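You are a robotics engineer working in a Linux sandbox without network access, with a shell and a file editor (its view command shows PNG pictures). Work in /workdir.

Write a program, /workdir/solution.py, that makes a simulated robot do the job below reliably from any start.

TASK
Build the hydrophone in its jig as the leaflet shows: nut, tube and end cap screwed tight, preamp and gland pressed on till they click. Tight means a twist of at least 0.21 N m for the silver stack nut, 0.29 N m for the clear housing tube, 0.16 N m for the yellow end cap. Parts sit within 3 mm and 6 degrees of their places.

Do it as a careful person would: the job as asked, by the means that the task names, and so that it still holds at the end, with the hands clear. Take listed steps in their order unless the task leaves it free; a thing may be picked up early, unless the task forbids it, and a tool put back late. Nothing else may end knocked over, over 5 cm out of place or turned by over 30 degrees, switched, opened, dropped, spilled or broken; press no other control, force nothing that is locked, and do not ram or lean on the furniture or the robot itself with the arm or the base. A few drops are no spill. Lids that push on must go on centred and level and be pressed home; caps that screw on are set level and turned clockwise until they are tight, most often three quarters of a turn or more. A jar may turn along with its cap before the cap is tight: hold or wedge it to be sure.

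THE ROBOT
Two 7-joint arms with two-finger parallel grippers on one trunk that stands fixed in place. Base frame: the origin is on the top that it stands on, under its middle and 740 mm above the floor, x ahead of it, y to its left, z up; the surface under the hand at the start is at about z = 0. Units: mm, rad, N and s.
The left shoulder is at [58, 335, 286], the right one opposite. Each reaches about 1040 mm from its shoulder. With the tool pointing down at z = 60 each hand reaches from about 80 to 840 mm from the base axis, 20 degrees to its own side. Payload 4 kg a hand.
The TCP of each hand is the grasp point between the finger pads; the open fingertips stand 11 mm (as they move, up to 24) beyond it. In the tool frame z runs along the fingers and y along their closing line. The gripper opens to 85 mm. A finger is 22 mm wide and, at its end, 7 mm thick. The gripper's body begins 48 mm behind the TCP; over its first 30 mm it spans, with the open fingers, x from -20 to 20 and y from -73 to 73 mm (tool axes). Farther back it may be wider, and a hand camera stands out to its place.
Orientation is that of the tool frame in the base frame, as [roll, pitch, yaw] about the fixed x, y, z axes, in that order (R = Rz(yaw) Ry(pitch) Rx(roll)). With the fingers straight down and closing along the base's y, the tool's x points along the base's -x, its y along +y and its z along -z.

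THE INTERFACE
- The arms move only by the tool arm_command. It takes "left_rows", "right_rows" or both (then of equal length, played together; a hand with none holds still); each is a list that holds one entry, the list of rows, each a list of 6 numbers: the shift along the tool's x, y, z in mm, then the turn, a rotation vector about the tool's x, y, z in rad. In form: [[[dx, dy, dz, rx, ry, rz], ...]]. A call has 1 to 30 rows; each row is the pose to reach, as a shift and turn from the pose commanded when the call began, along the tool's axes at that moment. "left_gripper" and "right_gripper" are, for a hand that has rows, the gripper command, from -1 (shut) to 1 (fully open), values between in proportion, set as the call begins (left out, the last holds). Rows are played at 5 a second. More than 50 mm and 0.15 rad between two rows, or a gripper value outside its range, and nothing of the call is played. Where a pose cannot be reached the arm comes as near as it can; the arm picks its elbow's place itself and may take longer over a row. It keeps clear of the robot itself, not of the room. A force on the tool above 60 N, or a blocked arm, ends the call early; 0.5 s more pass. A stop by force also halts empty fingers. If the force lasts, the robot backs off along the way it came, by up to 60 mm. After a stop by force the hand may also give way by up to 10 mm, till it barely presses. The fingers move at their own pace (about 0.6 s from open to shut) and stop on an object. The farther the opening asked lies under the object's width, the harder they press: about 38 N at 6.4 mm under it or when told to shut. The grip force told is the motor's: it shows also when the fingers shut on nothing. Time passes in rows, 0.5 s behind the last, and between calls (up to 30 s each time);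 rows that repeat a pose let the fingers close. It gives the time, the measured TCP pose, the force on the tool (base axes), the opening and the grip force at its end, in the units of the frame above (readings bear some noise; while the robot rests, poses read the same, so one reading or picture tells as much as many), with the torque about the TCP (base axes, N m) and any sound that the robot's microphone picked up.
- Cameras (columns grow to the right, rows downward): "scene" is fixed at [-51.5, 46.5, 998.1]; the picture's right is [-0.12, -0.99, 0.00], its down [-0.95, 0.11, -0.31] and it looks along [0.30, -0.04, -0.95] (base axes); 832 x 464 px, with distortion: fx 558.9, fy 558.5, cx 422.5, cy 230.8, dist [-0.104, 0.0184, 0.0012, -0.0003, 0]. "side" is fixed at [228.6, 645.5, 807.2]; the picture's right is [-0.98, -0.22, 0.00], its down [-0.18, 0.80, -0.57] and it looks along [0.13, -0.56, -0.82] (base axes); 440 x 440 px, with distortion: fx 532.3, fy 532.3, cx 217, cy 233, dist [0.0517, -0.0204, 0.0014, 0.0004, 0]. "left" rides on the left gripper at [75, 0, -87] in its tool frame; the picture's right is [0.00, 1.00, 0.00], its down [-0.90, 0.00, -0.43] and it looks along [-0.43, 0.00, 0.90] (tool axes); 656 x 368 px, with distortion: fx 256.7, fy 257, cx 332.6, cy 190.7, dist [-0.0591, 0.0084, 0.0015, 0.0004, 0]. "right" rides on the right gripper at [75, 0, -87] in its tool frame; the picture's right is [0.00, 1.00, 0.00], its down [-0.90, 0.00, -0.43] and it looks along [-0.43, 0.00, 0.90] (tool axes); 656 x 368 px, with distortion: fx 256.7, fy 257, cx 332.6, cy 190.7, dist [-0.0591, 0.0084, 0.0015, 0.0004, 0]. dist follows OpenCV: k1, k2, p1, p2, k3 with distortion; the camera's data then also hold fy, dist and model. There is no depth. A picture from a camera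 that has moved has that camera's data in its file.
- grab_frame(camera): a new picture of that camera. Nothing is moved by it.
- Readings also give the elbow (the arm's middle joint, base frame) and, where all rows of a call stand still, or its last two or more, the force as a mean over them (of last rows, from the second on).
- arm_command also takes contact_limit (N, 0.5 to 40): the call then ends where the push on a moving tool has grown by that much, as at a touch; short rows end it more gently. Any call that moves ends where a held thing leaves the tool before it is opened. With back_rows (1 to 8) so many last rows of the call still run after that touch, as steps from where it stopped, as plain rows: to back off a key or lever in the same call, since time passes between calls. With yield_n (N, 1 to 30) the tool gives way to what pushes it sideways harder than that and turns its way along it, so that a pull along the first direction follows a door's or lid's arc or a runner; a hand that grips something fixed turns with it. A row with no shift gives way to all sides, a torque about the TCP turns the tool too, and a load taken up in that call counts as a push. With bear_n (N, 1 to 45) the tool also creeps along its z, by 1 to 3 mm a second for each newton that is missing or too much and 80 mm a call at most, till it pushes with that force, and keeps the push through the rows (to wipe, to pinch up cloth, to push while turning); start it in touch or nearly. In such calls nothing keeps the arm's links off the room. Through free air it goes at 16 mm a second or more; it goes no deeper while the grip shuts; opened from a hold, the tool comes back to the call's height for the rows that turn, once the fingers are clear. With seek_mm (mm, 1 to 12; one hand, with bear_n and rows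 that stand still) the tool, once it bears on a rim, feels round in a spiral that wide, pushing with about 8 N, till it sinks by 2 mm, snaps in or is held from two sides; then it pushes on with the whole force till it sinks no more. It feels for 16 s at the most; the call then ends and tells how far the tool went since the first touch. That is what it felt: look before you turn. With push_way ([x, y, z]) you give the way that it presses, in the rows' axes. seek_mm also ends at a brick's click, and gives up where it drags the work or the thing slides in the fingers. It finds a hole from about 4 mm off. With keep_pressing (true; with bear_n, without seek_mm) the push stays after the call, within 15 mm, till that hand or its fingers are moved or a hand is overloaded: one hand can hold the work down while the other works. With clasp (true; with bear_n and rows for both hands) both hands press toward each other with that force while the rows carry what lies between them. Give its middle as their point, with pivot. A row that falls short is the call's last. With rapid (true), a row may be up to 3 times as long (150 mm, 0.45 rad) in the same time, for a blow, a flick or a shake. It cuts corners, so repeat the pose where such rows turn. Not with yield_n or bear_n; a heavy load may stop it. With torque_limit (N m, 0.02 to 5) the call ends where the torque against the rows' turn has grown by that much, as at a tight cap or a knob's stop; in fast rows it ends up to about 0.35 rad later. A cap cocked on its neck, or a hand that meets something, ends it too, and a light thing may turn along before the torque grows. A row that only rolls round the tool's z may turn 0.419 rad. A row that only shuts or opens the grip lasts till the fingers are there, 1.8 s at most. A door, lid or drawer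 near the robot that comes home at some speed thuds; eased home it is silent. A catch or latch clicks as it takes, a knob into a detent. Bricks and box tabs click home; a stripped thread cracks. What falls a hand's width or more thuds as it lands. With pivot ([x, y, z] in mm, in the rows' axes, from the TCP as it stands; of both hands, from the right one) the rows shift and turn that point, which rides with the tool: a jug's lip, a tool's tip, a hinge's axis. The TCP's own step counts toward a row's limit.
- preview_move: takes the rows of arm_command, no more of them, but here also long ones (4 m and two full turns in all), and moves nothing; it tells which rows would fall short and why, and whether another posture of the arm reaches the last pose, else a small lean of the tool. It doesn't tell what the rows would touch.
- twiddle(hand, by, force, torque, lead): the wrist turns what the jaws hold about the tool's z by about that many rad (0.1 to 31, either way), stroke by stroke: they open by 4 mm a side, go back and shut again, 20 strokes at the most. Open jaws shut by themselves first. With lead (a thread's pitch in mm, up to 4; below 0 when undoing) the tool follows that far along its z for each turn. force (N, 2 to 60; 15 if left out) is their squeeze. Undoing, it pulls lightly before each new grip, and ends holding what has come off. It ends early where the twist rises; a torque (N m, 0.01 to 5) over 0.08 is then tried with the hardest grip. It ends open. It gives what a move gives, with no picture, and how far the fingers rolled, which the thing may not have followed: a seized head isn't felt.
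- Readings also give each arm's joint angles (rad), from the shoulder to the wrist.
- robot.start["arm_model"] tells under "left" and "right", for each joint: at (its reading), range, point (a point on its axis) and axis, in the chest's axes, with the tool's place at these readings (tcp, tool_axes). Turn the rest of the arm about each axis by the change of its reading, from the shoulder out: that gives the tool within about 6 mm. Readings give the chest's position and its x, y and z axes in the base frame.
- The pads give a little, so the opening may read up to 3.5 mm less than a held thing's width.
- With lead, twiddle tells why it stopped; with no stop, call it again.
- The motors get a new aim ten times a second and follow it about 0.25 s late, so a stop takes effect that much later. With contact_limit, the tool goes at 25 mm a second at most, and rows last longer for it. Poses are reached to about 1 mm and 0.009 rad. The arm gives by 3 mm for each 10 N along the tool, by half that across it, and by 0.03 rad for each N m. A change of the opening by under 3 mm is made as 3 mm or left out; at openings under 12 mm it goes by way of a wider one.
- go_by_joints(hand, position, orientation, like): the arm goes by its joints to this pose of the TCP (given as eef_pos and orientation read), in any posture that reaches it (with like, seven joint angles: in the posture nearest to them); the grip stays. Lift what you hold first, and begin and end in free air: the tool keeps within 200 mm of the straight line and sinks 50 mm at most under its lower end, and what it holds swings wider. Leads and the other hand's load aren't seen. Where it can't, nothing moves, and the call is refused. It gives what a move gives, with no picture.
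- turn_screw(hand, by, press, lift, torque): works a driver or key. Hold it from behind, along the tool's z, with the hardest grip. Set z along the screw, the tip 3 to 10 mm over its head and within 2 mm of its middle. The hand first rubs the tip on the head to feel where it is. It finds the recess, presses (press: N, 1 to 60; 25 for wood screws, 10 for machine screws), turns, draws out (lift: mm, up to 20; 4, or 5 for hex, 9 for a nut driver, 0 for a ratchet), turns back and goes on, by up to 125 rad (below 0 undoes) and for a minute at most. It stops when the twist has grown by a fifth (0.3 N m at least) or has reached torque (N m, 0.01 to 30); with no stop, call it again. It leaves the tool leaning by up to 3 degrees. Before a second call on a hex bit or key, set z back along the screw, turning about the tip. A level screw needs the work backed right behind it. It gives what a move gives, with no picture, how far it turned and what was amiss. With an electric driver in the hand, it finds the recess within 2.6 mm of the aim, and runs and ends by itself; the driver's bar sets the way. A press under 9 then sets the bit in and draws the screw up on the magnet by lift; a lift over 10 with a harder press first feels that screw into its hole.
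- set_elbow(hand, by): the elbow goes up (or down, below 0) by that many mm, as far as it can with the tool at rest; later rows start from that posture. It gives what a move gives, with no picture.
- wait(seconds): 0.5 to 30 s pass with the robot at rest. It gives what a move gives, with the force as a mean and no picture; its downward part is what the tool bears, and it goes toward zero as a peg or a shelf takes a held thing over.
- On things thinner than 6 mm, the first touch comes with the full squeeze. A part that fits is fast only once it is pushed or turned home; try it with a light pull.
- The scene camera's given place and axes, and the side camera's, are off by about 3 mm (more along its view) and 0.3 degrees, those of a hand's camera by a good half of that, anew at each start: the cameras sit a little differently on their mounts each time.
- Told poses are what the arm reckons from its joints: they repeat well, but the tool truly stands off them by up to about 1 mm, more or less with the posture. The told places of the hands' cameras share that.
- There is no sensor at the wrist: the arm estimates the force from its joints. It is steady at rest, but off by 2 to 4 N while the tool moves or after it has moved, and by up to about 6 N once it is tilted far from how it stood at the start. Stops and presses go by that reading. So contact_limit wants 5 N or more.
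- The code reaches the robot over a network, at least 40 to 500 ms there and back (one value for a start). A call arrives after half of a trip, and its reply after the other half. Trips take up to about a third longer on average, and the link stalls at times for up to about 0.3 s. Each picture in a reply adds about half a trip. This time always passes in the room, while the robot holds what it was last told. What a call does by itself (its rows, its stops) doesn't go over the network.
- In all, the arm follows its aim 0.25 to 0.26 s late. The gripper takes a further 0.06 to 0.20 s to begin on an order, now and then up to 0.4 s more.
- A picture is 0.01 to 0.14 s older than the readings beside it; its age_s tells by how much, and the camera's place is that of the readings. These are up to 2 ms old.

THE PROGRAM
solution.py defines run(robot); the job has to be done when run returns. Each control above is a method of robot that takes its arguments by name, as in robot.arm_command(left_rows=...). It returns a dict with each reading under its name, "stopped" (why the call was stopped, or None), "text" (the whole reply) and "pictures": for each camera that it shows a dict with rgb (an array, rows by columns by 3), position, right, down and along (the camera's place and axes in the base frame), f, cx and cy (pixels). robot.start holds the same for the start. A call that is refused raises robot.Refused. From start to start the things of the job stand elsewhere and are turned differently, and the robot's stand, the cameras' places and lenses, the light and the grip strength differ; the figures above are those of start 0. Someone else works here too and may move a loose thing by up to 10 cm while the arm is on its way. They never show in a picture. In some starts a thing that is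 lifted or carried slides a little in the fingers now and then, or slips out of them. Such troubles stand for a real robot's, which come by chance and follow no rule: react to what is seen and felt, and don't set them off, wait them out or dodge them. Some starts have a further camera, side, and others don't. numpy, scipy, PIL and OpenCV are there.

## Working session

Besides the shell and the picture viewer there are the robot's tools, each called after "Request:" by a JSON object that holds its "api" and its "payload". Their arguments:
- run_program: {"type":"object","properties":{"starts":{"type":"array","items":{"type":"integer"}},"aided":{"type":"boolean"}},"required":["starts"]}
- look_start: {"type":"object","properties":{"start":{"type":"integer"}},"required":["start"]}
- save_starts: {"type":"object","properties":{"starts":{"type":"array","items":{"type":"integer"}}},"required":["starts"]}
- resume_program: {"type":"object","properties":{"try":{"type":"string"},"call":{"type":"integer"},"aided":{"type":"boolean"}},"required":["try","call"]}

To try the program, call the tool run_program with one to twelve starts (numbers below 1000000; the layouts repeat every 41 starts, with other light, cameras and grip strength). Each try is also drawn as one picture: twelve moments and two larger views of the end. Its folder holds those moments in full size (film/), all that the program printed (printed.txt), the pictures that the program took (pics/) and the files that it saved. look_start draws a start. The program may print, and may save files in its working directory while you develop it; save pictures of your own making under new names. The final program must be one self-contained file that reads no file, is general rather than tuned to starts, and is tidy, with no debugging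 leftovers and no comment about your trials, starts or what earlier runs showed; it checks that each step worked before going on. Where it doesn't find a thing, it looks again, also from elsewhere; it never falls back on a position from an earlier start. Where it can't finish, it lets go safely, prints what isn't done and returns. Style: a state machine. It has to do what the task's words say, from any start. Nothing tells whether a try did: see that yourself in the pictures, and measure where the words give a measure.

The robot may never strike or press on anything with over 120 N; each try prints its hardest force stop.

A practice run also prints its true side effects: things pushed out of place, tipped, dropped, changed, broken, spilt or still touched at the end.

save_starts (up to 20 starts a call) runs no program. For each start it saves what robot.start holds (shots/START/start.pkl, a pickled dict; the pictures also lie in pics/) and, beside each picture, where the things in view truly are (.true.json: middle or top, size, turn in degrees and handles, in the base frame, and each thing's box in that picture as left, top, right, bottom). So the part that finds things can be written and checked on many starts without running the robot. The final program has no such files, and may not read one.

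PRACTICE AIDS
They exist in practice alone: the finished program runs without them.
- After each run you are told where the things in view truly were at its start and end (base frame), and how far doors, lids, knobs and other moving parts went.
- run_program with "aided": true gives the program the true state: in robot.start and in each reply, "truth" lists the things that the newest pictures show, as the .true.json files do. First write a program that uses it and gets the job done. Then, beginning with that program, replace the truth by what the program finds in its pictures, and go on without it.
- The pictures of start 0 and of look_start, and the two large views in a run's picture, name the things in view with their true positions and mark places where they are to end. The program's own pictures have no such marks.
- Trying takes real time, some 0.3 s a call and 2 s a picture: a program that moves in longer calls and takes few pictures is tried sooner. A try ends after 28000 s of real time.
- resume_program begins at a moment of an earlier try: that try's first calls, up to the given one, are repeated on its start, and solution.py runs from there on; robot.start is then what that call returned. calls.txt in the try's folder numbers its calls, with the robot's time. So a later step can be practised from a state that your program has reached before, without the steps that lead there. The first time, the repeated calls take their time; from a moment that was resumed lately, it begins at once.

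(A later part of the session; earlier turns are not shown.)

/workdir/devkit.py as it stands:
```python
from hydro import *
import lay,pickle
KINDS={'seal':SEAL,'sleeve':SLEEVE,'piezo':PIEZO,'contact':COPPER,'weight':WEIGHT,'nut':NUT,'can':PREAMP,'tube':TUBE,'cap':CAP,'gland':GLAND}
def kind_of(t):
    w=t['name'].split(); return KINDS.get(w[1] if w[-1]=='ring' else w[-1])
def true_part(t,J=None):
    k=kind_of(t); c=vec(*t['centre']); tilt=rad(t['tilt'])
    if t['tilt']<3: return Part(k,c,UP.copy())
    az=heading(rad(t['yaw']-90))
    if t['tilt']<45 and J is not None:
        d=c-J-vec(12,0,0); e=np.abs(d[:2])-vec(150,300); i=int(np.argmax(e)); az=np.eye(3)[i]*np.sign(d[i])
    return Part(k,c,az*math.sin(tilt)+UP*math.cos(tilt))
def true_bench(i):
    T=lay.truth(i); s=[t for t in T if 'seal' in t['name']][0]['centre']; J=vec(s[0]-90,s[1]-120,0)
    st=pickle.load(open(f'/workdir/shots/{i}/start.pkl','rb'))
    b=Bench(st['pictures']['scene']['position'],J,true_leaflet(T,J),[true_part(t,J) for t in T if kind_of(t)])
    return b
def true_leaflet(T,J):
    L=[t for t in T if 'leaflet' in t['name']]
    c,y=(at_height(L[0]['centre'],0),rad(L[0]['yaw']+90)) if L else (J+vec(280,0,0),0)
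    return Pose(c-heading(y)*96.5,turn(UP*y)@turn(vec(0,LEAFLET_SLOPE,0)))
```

View /workdir/v/a.png

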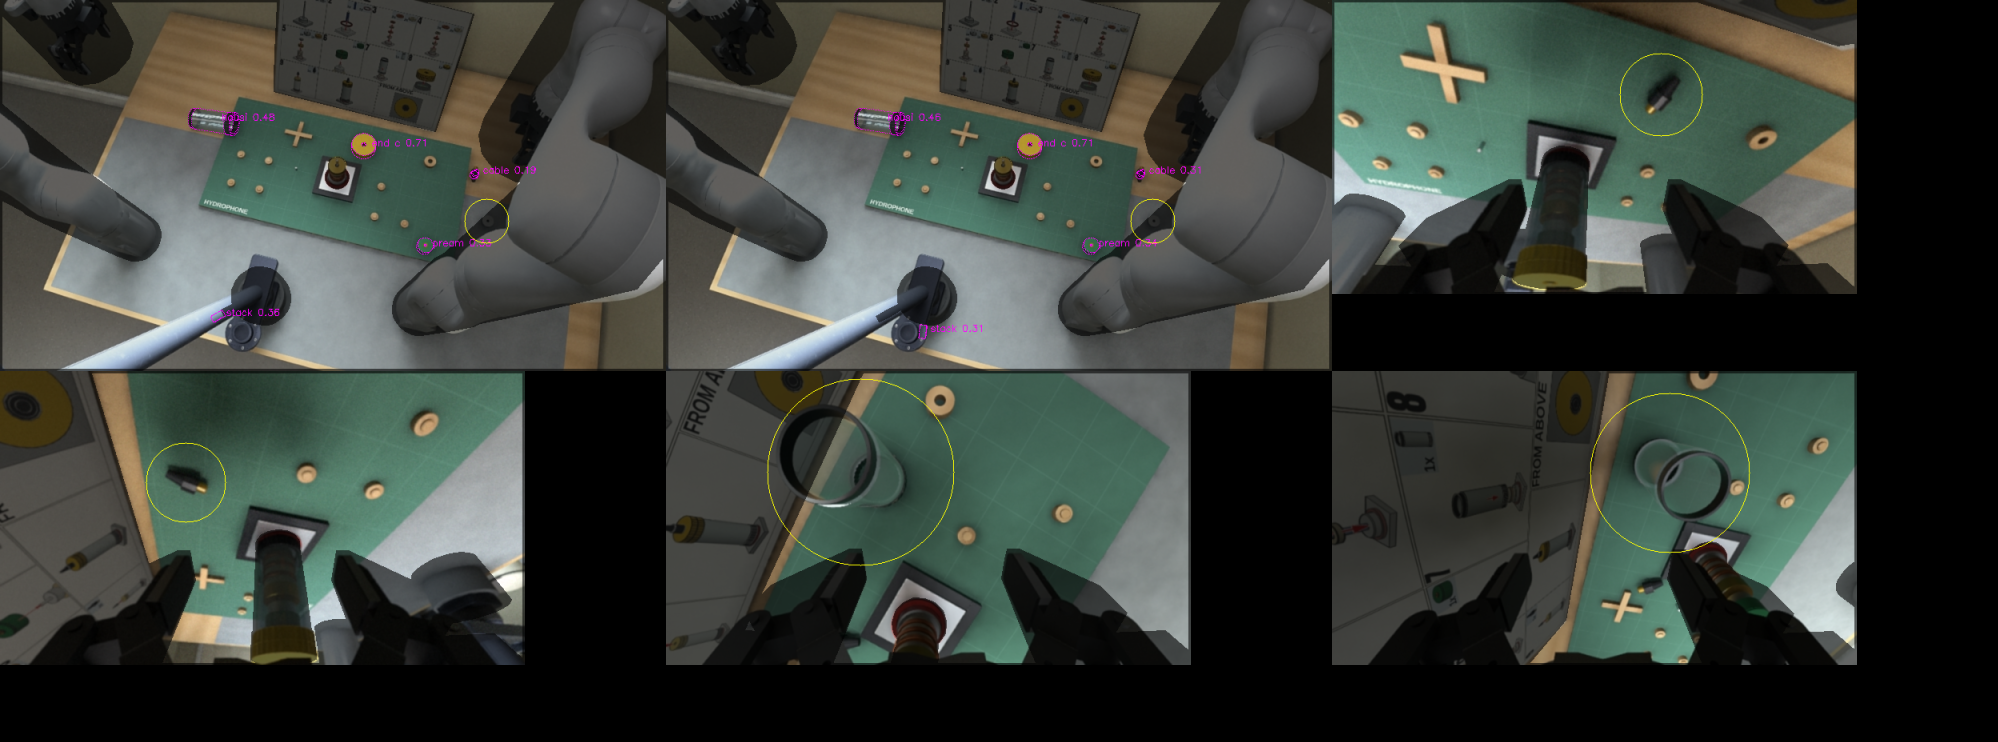

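```bash
cd /workdir; ls; wc -l src/*; cat build.sh; cat harness.py
```

```text
__pycache__
build.sh
collect.py
colours.pkl
devkit.py
devlib.py
exp.py
gt.pkl
harness.py
hydro.py
lay.py
lg.sh
mont.py
mounts.pkl
pics
rig.py
runs
shotlib.py
shots
solution.py
src
start0
sub.py
t
v
vis.py
  164 src/a_geometry.py
  107 src/b_body.py
  177 src/c_arm.py
  208 src/d_kit.py
  274 src/e_plans.py
  274 src/f_sight.py
  200 src/g_eyes.py
  143 src/h_stock.py
   83 src/i_hands.py
  353 src/j_job.py
 1983 total
#!/bin/sh
cd /workdir && cat src/*.py > hydro.py
"""dev only: runs hydro.Job with logging"""
import os
os.environ['OMP_NUM_THREADS']=os.environ['OPENBLAS_NUM_THREADS']='1'
import sys,time,pickle,copyreg,traceback,resource
import hydro as H
from hydro import *
from devkit import kind_of,true_part,KINDS
cv2.setNumThreads(1)
np.set_printoptions(suppress=True,linewidth=200)
KN={k.name:k for k in KINDS.values()}
def _kind(n): return KN[n]
copyreg.pickle(Kind,lambda k:(_kind,(k.name,)))
_init=View.__init__
def init(s,picture,camera,white):
    _init(s,picture,camera,white); s.src=(picture,white)
View.__init__=init
def _view(pic,camera,white,clear):
    pic=dict(pic); pic['rgb']=cv2.imdecode(pic.pop('png'),1); v=View(pic,camera,white)
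    v.clear=cv2.imdecode(clear,0).astype(np.float32); return v
def red(v):
    pic=dict(v.src[0]); pic['png']=cv2.imencode('.png',pic.pop('rgb'))[1]
    return _view,(pic,v.camera,v.src[1],cv2.imencode('.png',v.clear.astype(np.uint8))[1])
copyreg.pickle(View,red)
def records(run,name=None):
    f=open(f'/workdir/runs/{run}/calls.pkl','rb')
    while True:
        try: head=pickle.load(f); body=pickle.load(f)
        except EOFError: return
        if name is None or head['name']==name: yield head,(lambda body=body:pickle.loads(body))
class Proxy:
    def __init__(s,robot):
        s.robot=robot; s.start=robot.start; s.Refused=robot.Refused; s.n=0; s.t=robot.start.get('t',0); s.truth=[]; s.where={}; s.log=open('log.txt','w',buffering=1)
    def say(s,*a): print(f'[{s.n} {s.t:.0f}]',*a,file=s.log)
    def __getattr__(s,name):
        def call(**k):
            try: r=getattr(s.robot,name)(**k)
            except s.Refused as e: s.n+=1; s.say('   REFUSED',name,e); raise
            s.n+=1; s.t=r.get('t',s.t)
            if name=='grab_frame': s.truth=r.get('truth') or []
            for t in r.get('truth') or []:
                if kind_of(t) in (TUBE,GLAND):
                    c=vec(*t['centre']); old=s.where.get(t['name'])
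                    hands=[vec(*r.get(a+'_eef_pos',[0,0,0])) for a in SIDES]
                    if old is None or np.linalg.norm(c-old)>1.5:
                        s.where[t['name']]=c
                        if old is not None and min(np.linalg.norm(c-h) for h in hands)>60: s.say('   MOVED',t['name'],old,c,t['tilt'],t['yaw'],'hands',*[h.round() for h in hands])
            side=k.get('hand') or ('left' if 'left_rows' in k else 'right')
            extra=[l for l in r['text'].split('\n') if l and not l.startswith(('left_','right_','chest','t:','stops so','picture','truth'))]
            if name in('twiddle','set_elbow') or r.get('stopped') or 'bear_n' in k or 'heard' in r['text']:
                s.say('     ',name,{a:b for a,b in k.items() if a in('bear_n','seek_mm','by')},'p',r.get(side+'_eef_pos'),'F',r.get(side+'_contact_force'),'Mz',r[side+'_moment'][2],'w',r[side+'_width'],'q7',r[side+'_joint angles'][6],'|',' '.join(extra)[:260])
            if name=='preview_move' and 'fall short' in r['text']: s.say('      preview:',r['text'][:150].replace('\n',' '))
            return r
        return call
def launch(robot,resume=None,stop=None,hook=None):
    P=Proxy(robot); t0=time.time(); out=open('calls.pkl','wb'); states=open('states.pkl','wb')
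    def true_of(p):
        c=[t for t in P.truth if kind_of(t) is p.kind]
        if not c: return ''
        t=min(c,key=lambda t:np.linalg.norm(t['centre']-p.at)); return f"true {t['centre']} tilt {t['tilt']} err {(p.at-t['centre']).round(1)}"
    def desc(p): return 'None' if p is None else f'{p.kind.name} {p.at.round(1)} ax {p.axis.round(2)} {true_of(p)}'
    def wrap(name,show):
        f=getattr(H,name)
        def g(*a):
            body=pickle.dumps(a) if name!='take_stock' or len(a[1])<3 else pickle.dumps(None)
            r=f(*a); pickle.dump(dict(name=name,n=P.n,truth=P.truth,done=job.bench.done),out); pickle.dump(body,out); out.flush(); P.say('   ',name,show(a,r)); return r
        setattr(H,name,g)
    def sc(v,p): return '' if p is None else f' sc {match(v,shape_of(p.kind),p.pose)[0]:.2f}'
    wrap('take_stock',lambda a,r:'; '.join((desc(p) if len(a)>4 and p.kind is a[4] and np.linalg.norm(p.at-a[2])<50 else p.kind.name[:5])+f' {s:.2f}' for p,s in r.items()))
    wrap('find_again',lambda a,r:'None' if r is None else f'shift {(r.at-a[1].at).round(1)} {true_of(r)}'+sc(a[0],r))
    wrap('find_held',lambda a,r:'None' if r is None else f'change {(r.at-a[2].at).round(1)} {math.degrees(angle_between(r.axis,a[2].axis)):.1f}deg {true_of(r.carried_to(a[1]))}'+sc(a[0],r.carried_to(a[1])))
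    wrap('find_rod',lambda a,r:f'{r.round(1)} change {(r-a[2]).round(1)}')
    wrap('find_on_work',lambda a,r:desc(r)+sc(a[0],r))
    if 'pictures' not in P.start or 'scene' not in P.start['pictures']:
        P.start=dict(robot.start); P.start.update(robot.wait(seconds=.5)); P.start['pictures']={'scene':{'position':[0,0,900]}}
    job=Job(P); first=State.SURVEY
    if resume:
        f=open(f'/workdir/runs/{resume[0]}/states.pkl','rb')
        while True:
            st=pickle.load(f)
            if st['n']==resume[1]: break
        job.bench.__dict__.update(st['bench']); job.eyes.__dict__.update(st['eyes']); job.__dict__.update(st['job']); job.arm=job.hands.arms[st['side']]
        for s,(aim,op) in st['arms'].items(): job.hands.arms[s].aim,job.hands.arms[s].opening=aim,op
        first=State[st['state']]; P.n=resume[1]
    count=Counter()
    def state(name,f):
        def g():
            pickle.dump(dict(n=P.n,state=name,bench=job.bench.__dict__,eyes={k:getattr(job.eyes,k) for k in('mounts','whites','fixed')},side=job.arm.side,arms={s:(a.aim,a.opening) for s,a in job.hands.arms.items()},
                job={k:v for k,v in job.__dict__.items() if k not in('bench','hands','eyes','arm') and not callable(v)}),states); states.flush()
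            P.say(name,job.bench.done,job.arm.side[0],f'cpu {time.process_time():.0f}'); count[name]+=1
            if stop and stop(job,name): return State.END
            if hook: hook(job,name,P)
            try: return f()
            except Trouble as e: P.say('TROUBLE',e); raise
        return g
    for s in State:
        if s is not State.END: setattr(job,s.name.lower(),state(s.name,getattr(job,s.name.lower())))
    if resume: job.survey=lambda:first
    try: job.run()
    except Exception: print(traceback.format_exc()[-900:]); P.say(traceback.format_exc())
    print(f'sim {P.t:.0f} real {time.time()-t0:.0f} cpu {time.process_time():.0f} MB {resource.getrusage(0).ru_maxrss//1024}')
```

```bash
cd /workdir; cat src/a_geometry.py src/b_body.py src/c_arm.py
```

```text
"""Builds the hydrophone in its jig with a two-armed robot. Units: mm, rad, N."""
import math
from collections import Counter
from contextlib import suppress
from copy import copy
from dataclasses import dataclass, field, replace
from enum import Enum, auto
from functools import cache, cached_property, lru_cache
from itertools import chain, islice, product

import cv2
import numpy as np
from scipy.optimize import least_squares
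from scipy.spatial.transform import Rotation

# ---------------------------------------------------------------- geometry

UP = np.array([0.0, 0.0, 1.0])
TOOL_DOWN = np.diag([-1.0, 1.0, -1.0])
rad = math.radians


def vec(*values):
    return np.array(values, float)


def unit(v):
    return v / np.sqrt((v * v).sum(-1, keepdims=True) + 1e-24)


def turn(rotvec):
    return cv2.Rodrigues(rotvec)[0]


def rotvec_of(matrix):
    return Rotation.from_matrix(matrix).as_rotvec()


def wrap(angle):
    return (angle + math.pi) % (2 * math.pi) - math.pi


def bearing(v):
    return math.atan2(v[1], v[0])


def heading(angle):
    return vec(math.cos(angle), math.sin(angle), 0)


def angle_between(a, b):
    return math.acos(min(max(unit(a) @ unit(b), -1), 1))


def across(direction):
    """A level direction at right angles to the given one."""
    return unit(vec(-direction[1], direction[0] + 1e-7, 0))


def shortest_turn(a, b):
    """The least rotation that takes direction a to direction b."""
    return turn(unit(np.cross(a, b) + 1e-7 * across(a)) * angle_between(a, b))


def at_height(point, z):
    return vec(point[0], point[1], z)


def hoop(radius, height, spacing):
    """Points round a circle, and the directions out from its middle."""
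    angles = np.linspace(0, 2 * math.pi, max(10, round(2 * math.pi * radius / spacing)), endpoint=False)
    outward = np.column_stack([np.cos(angles), np.sin(angles), 0 * angles])
    return radius * outward + UP * height, outward


def stroke(start, end, spacing):
    """Points along a line, and its direction at each."""
    count = math.ceil(np.linalg.norm(end - start) / spacing)
    return start + (np.arange(count)[:, None] + 0.5) / count * (end - start), np.tile(unit(end - start), (count, 1))


def tool_axes(yaw, lean=0.0):
    """Fingers down, camera on the side opposite to yaw; lean > 0 lowers the camera's side."""
    return turn(UP * yaw) @ turn(vec(0, -lean, 0)) @ TOOL_DOWN


def yaw_and_tilt(axes):
    """Splits tool axes into a yaw and a tilt (a rotation vector in the yawed frame)."""
    tilt = shortest_turn(-UP, axes[:, 2])
    yaw = bearing(-(tilt.T @ axes)[:, 0])
    return yaw, turn(-UP * yaw) @ rotvec_of(tilt)


@dataclass
class Pose:
    at: np.ndarray
    axes: np.ndarray

    def to_world(self, points):
        return points @ self.axes.T + self.at

    def to_local(self, points):
        return (points - self.at) @ self.axes

    def moved(self, shift):
        return Pose(self.at + shift, self.axes)

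    def towards(self, other, share):
        swing = rotvec_of(self.axes.T @ other.axes)
        return Pose(self.at + share * (other.at - self.at), self.axes @ turn(share * swing))


@dataclass
class Cylinder:
    """An obstacle between two end points."""
    foot: np.ndarray
    head: np.ndarray
    radius: float

    @staticmethod
    def standing(place, radius, top, bottom=-20.0):
        return Cylinder(at_height(place, bottom), at_height(place, top), radius)

    def points(self, spacing=12.0):
        """Points round the cylinder."""
        length = np.linalg.norm(self.head - self.foot)
        pose = Pose(self.foot, shortest_turn(UP, self.head - self.foot))
        heights = np.linspace(0, length, 2 + int(length / spacing / 2))
        return pose.to_world(np.vstack([hoop(self.radius, height, spacing)[0] for height in heights]))

    def distance(self, points):
        half = np.linalg.norm(self.head - self.foot) / 2
        axis = unit(self.head - self.foot)
        offset = points - (self.foot + self.head) / 2
        along = offset @ axis
        out = np.sqrt(np.maximum((offset ** 2).sum(-1) - along ** 2, 0)) - self.radius
        over = np.abs(along) - half
        return np.hypot(np.maximum(out, 0), np.maximum(over, 0)) + np.minimum(np.maximum(out, over), 0)


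@dataclass
class Box:
    """An obstacle with a pose and half sizes."""
    pose: Pose
    half: np.ndarray

    @staticmethod
    def between(low, high):
        low, high = vec(*low), vec(*high)
        return Box(Pose((low + high) / 2, np.eye(3)), (high - low) / 2)

    def distance(self, points):
        out = np.abs(self.pose.to_local(points)) - self.half
        return np.linalg.norm(np.maximum(out, 0), axis=-1) + np.minimum(out.max(-1), 0)


def clearance(points, obstacles, enough=40.0):
    """The least distance from the points to any obstacle; from `enough` on it is not told apart."""
    middle = (points.min(0) + points.max(0)) / 2
    spread = np.linalg.norm(points - middle, axis=1).max()
    near = (o for o in obstacles if o.distance(middle) < spread + enough)
    return min([enough] + [float(o.distance(points).min()) for o in near])


# ---------------------------------------------------------------- the robot's body

SIDES = {"left": 1, "right": -1}
UPPER_ARM, FOREARM, WRIST_TO_TCP = 421.0, 314.5, 309.5
CAMERA_IN_TOOL = vec(75, 0, -87)
PAD_HALF, PALM, FULL_OPENING = 11.0, 46.0, 85.0


def shoulder(side):
    return vec(58, 335 * SIDES[side], 286)


def tip_reach(opening):
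    """How far the fingertips stand beyond the TCP."""
    return float(np.interp(opening, [0, 20, 38, 57, 70.6, 85.3], [23.7, 23.8, 22.4, 19.2, 15.8, 10.7]))


def block_points(low, high, step):
    """Points on the faces of a box."""
    ticks = [np.linspace(a, b, max(2, math.ceil((b - a) / step) + 1)) for a, b in zip(low, high)]
    grid = np.stack(np.meshgrid(*ticks, indexing="ij"), -1).reshape(-1, 3)
    return grid[(np.isclose(grid, low) | np.isclose(grid, high)).any(1)]


@cache
def finger_points(opening):
    """Points on both fingers, in the tool frame."""
    y, tip = opening / 2, tip_reach(opening)
    one = np.vstack([block_points((-11, y, tip - 10), (11, y + 7, tip), 4),
                     block_points((-11, y, tip - 38), (11, y + 14, tip - 10), 7),
                     block_points((-17, y + 2, tip - 52), (17, y + 26, tip - 38), 9)])
    return np.vstack([one, one * vec(1, -1, 1)])


def jaw_points(opening):
    """For each finger, points round it and round its links."""
    finger = np.split(finger_points(round(opening)), 2)[0]
    link = block_points((-19, opening / 2, -75), (19, 52 + opening / 4, -50), 40)
    return [points * vec(1, side, 1) for points in (finger, link) for side in (1, -1)]


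def housing_points(opening):
    """Points on the gripper's body, the camera and the wrist, in the tool frame."""
    span = 62 + 11 * opening / FULL_OPENING
    return np.vstack([block_points((-20, -span, -88), (20, span, -PALM), 14),
                      block_points((-58, -40, -135), (40, 40, -88), 18),
                      block_points((52, -20, -125), (96, 20, -78), 14),
                      block_points((-46, -50, -200), (98, 50, -135), 26),
                      block_points((-44, -44, -340), (44, 44, -200), 44)])


@cache
def hand_points(opening):
    return np.vstack([finger_points(opening), housing_points(opening)])


@cache
def hand_envelope():
    """Points round all that the hand may take up, whatever its opening."""
    return np.vstack([block_points((-14, -54, -PALM), (14, 54, tip_reach(0)), 10), hand_points(FULL_OPENING)])


@dataclass
class Posture:
    """The arm's shape with its elbow straight up."""
    elbow: np.ndarray
    roll: np.ndarray       # the last joint, from 0 to 2 pi between its stops
    slack: np.ndarray      # how far the nearest joint is from its limit (below 0: out of reach)


def posture(side, at, axes):
    """The posture for a tool pose, or for a whole array of them."""
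    def dot(a, b):
        return np.clip((a * b).sum(-1), -1, 1)

    fingers = axes[..., 2]
    reach = at - WRIST_TO_TCP * fingers - shoulder(side)
    span = np.linalg.norm(reach, axis=-1, keepdims=True)
    line = reach / span
    hinge = unit(np.cross(UP, line))
    along = (span ** 2 + UPPER_ARM ** 2 - FOREARM ** 2) / (2 * span)
    upper_arm = along * line + np.sqrt(np.maximum(UPPER_ARM ** 2 - along ** 2, 0)) * np.cross(line, hinge)
    forearm = unit(reach - upper_arm)
    bend = np.arccos(dot(forearm, fingers))
    wrist_hinge = unit(np.cross(forearm, fingers))
    roll = np.arctan2(-dot(wrist_hinge, axes[..., 0]), dot(wrist_hinge, axes[..., 1])) % (2 * math.pi)
    slack = np.min([(span[..., 0] - 256) / 60, (722 - span[..., 0]) / 100, 1.98 - bend, (bend - 0.1) * 2.5,
                    2.4 - np.arccos(dot(hinge, wrist_hinge)), (math.pi - 0.3 - np.abs(roll - math.pi)) / 2,
                    1.7 - np.abs(np.arctan2(line[..., 1], line[..., 0])) + np.maximum(line[..., 2] - 0.7, 0) * 3], 0)
    return Posture(shoulder(side) + upper_arm, roll, slack)


def postures(side, poses):
    return posture(side, np.array([p.at for p in poses]), np.array([p.axes for p in poses]))


def links(side, pose, elbow):
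    """An arm as obstacles for the other one."""
    wrist = pose.to_world(-WRIST_TO_TCP * UP)
    return [Cylinder(shoulder(side), elbow, 55), Cylinder(elbow, wrist, 52), Cylinder(wrist, pose.at, 80)]


def strain(slack):
    """A cost that grows toward the arm's limits."""
    return np.maximum(0.4 - slack, 0) ** 2 * 10


# ---------------------------------------------------------------- moving the arms

ASTRAY = 2.5    # a tool that ends farther than this from its aim did not get there
GIVE = vec(0.15, 0.15, 0.3)     # how far the arm gives along the tool's axes (mm/N)


class Trouble(Exception):
    """A step did not work; the job looks again and tries anew."""


def is_gripped(width, expected):
    """Whether fingers that have shut to this width hold a thing of the expected one."""
    return max(expected - 5, 2.5) < width < expected + 4


def clicks(text):
    return "snap" in text or "click" in text


def spaced(corners, step, swing=0.125):
    """Poses along a chain of corners, at most step mm apart, easing in and out."""
    costs = [max(np.linalg.norm(b.at - a.at) / step, np.linalg.norm(rotvec_of(a.axes.T @ b.axes)) / swing, 1e-6)
             for a, b in zip(corners, corners[1:])]
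    marks = np.r_[0, np.cumsum(costs)]
    count = math.ceil(marks[-1] + 1) if marks[-1] > 2 else math.ceil(marks[-1])
    paces = np.ones(count)
    if marks[-1] > 2:
        paces[[0, -1]] = 0.5
    poses = []
    for mark in np.cumsum(paces) / paces.sum() * marks[-1]:
        i = min(np.searchsorted(marks, mark) - 1, len(costs) - 1)
        poses.append(corners[i].towards(corners[i + 1], (mark - marks[i]) / costs[i]))
    return poses


def sweep(side, start, goal, extra_turns, round_shoulder):
    """Poses from start to goal, in a line or in an arc round the shoulder."""
    (yaw0, tilt0), (yaw1, tilt1) = yaw_and_tilt(start.axes), yaw_and_tilt(goal.axes)
    yaw_change = wrap(yaw1 - yaw0) + 2 * math.pi * extra_turns
    w0, w1 = (p.at - WRIST_TO_TCP * p.axes[:, 2] - shoulder(side) for p in (start, goal))
    count = math.ceil(max(np.linalg.norm(goal.at - start.at) / 30, abs(yaw_change) / 0.15,
                          np.linalg.norm(tilt1 - tilt0) / 0.12, 1))
    poses = []
    for s in np.linspace(0, 1, count + 1)[1:]:
        axes = turn(UP * (yaw0 + s * yaw_change)) @ turn(tilt0 + s * (tilt1 - tilt0)) @ TOOL_DOWN
        at = start.at + s * (goal.at - start.at)
        if round_shoulder:
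            radius = (1 - s) * np.hypot(*w0[:2]) + s * np.hypot(*w1[:2])
            wrist = radius * heading(bearing(w0) + s * wrap(bearing(w1) - bearing(w0)))
            at = at_height(shoulder(side) + wrist + WRIST_TO_TCP * axes[:, 2], at[2])
        poses.append(Pose(at, axes))
    return poses


def within_reach(side, poses):
    """Whether the arm can run through the poses with its elbow up; the first may be strained."""
    shapes = postures(side, poses)
    return shapes.slack.min() >= min(shapes.slack[0], 0) - 0.03 and np.abs(np.diff(shapes.roll)).max() < 1.2


def find_routes(side, start, goal, points, obstacles, margin=20.0):
    """Chains of poses to the goal that are in reach and keep the points off the obstacles."""
    ends = np.array([clearance(p.to_world(points), obstacles) for p in (start, goal)])
    if ends[1] < 0:
        return
    level = max(start.at[2], goal.at[2])
    for height in [None] + [level + rise for rise in (0, 50, 100, 160, 230) if level + rise < 420]:
        first, last = ((p if height is None else Pose(at_height(p.at, height), p.axes)) for p in (start, goal))
        for extra_turns, round_shoulder in product((0, 1, -1), (False, True)):
            poses = [start] + spaced([start, first], 25) + sweep(side, first, last, extra_turns, round_shoulder)
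            poses += spaced([last, goal], 25)
            away = np.array([[np.linalg.norm(p.at - end.at) for end in (start, goal)] for p in poses])
            needs = np.minimum((ends + 0.1 * away - 2).min(1), margin)
            if within_reach(side, poses) and all(clearance(p.to_world(points), obstacles, margin) >= need
                                                 for p, need in zip(poses, needs)):
                yield poses


class Arm:
    """One arm with its gripper. It keeps track of the pose that was last commanded."""

    def __init__(self, robot, side, readings):
        self.robot, self.side, self.readings = robot, side, readings
        self.aim = self.pose
        self.opening = FULL_OPENING

    def read(self, name):
        return self.readings[f"{self.side}_{name}"]

    @property
    def pose(self):
        return Pose(vec(*self.read("eef_pos")), Rotation.from_euler("xyz", self.read("orientation")).as_matrix())

    @property
    def width(self):
        return self.read("width")

    def links(self):
        return links(self.side, self.pose, vec(*self.read("elbow")))

    def call(self, name, **arguments):
        try:
            reply = getattr(self.robot, name)(**arguments)
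        except self.robot.Refused as refusal:
            raise Trouble(f"{name} was refused: {refusal}") from refusal
        self.readings.update(reply)
        return reply

    def rows(self, poses):
        """The poses as shifts and turns from the present aim; the turns run on beyond half a turn."""
        rows = [np.zeros(6)]
        for pose in poses:
            swing = rotvec_of(self.aim.axes.T @ pose.axes)
            swing = min(swing, swing - 2 * math.pi * unit(swing), key=lambda s: np.linalg.norm(s - rows[-1][3:]))
            rows.append(np.r_[self.aim.to_local(pose.at), swing])
        return np.array(rows[1:])

    def can_follow(self, poses):
        """Asks the robot whether it reaches all of these poses."""
        rows = self.rows(poses)[::-max(2, math.ceil(len(poses) / 30))][::-1]
        try:
            reply = self.robot.preview_move(**{f"{self.side}_rows": [rows.tolist()]})
        except self.robot.Refused:
            return False
        return "fall short" not in reply["text"]

    def play(self, poses, opening=None, **options):
        """Plays the poses; returns the last reply, which may tell of a stop."""
        while True:
            rows = self.rows(poses[:30])
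            leaps = np.linalg.norm(np.diff(rows[:, 3:], axis=0), axis=1) > 0.148
            rows = rows[:leaps.argmax() + 1] if leaps.any() else rows
            if opening is not None:
                self.opening = float(np.clip(opening, 0, FULL_OPENING))
                options[f"{self.side}_gripper"] = 2 * self.opening / FULL_OPENING - 1
            reply = self.call("arm_command", **{f"{self.side}_rows": [rows.tolist()]}, **options)
            self.aim = poses[len(rows) - 1]
            astray = np.linalg.norm(self.pose.at - self.aim.at) > ASTRAY
            if reply["stopped"] or astray or "bear_n" in options:
                self.aim = self.pose
                return reply
            self.aim = self.aim.towards(self.pose, 0.2)
            poses = poses[len(rows):]
            if not poses:
                return reply

    def run(self, corners, step=40.0, opening=None):
        """Goes through the corners in free air."""
        for _ in range(2):
            reply = self.play(spaced([self.aim] + corners, step), opening)
            miss = np.linalg.norm(self.pose.at - corners[-1].at)
            if reply["stopped"] or miss > 15:
                raise Trouble(reply["stopped"] or f"the {self.side} hand fell short of its aim")
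            if miss <= ASTRAY:
                return
            corners = corners[-1:]

    def feel(self, goal, step=4.0, limit=6.0):
        """Goes gently toward the goal; tells whether it touched something on the way."""
        reply = self.play(spaced([self.aim, goal], step), contact_limit=limit)
        if "left the tool" in (reply["stopped"] or ""):
            raise Trouble(reply["stopped"])
        return bool(reply["stopped"])

    def grip(self, opening):
        self.play([self.aim] * 2, opening)

    def press(self, force, seconds, **options):
        """Bears straight down with that force, then eases off; returns what the robot told of it."""
        way = self.aim.axes.T @ -UP
        reply = self.play([self.aim] * round(5 * seconds), bear_n=force, push_way=way.tolist(), **options)
        rest = self.pose
        self.aim = rest.moved(rest.axes @ (GIVE * way) * force * (not reply["stopped"]))
        self.play([rest] * 2)
        return reply["text"]
```

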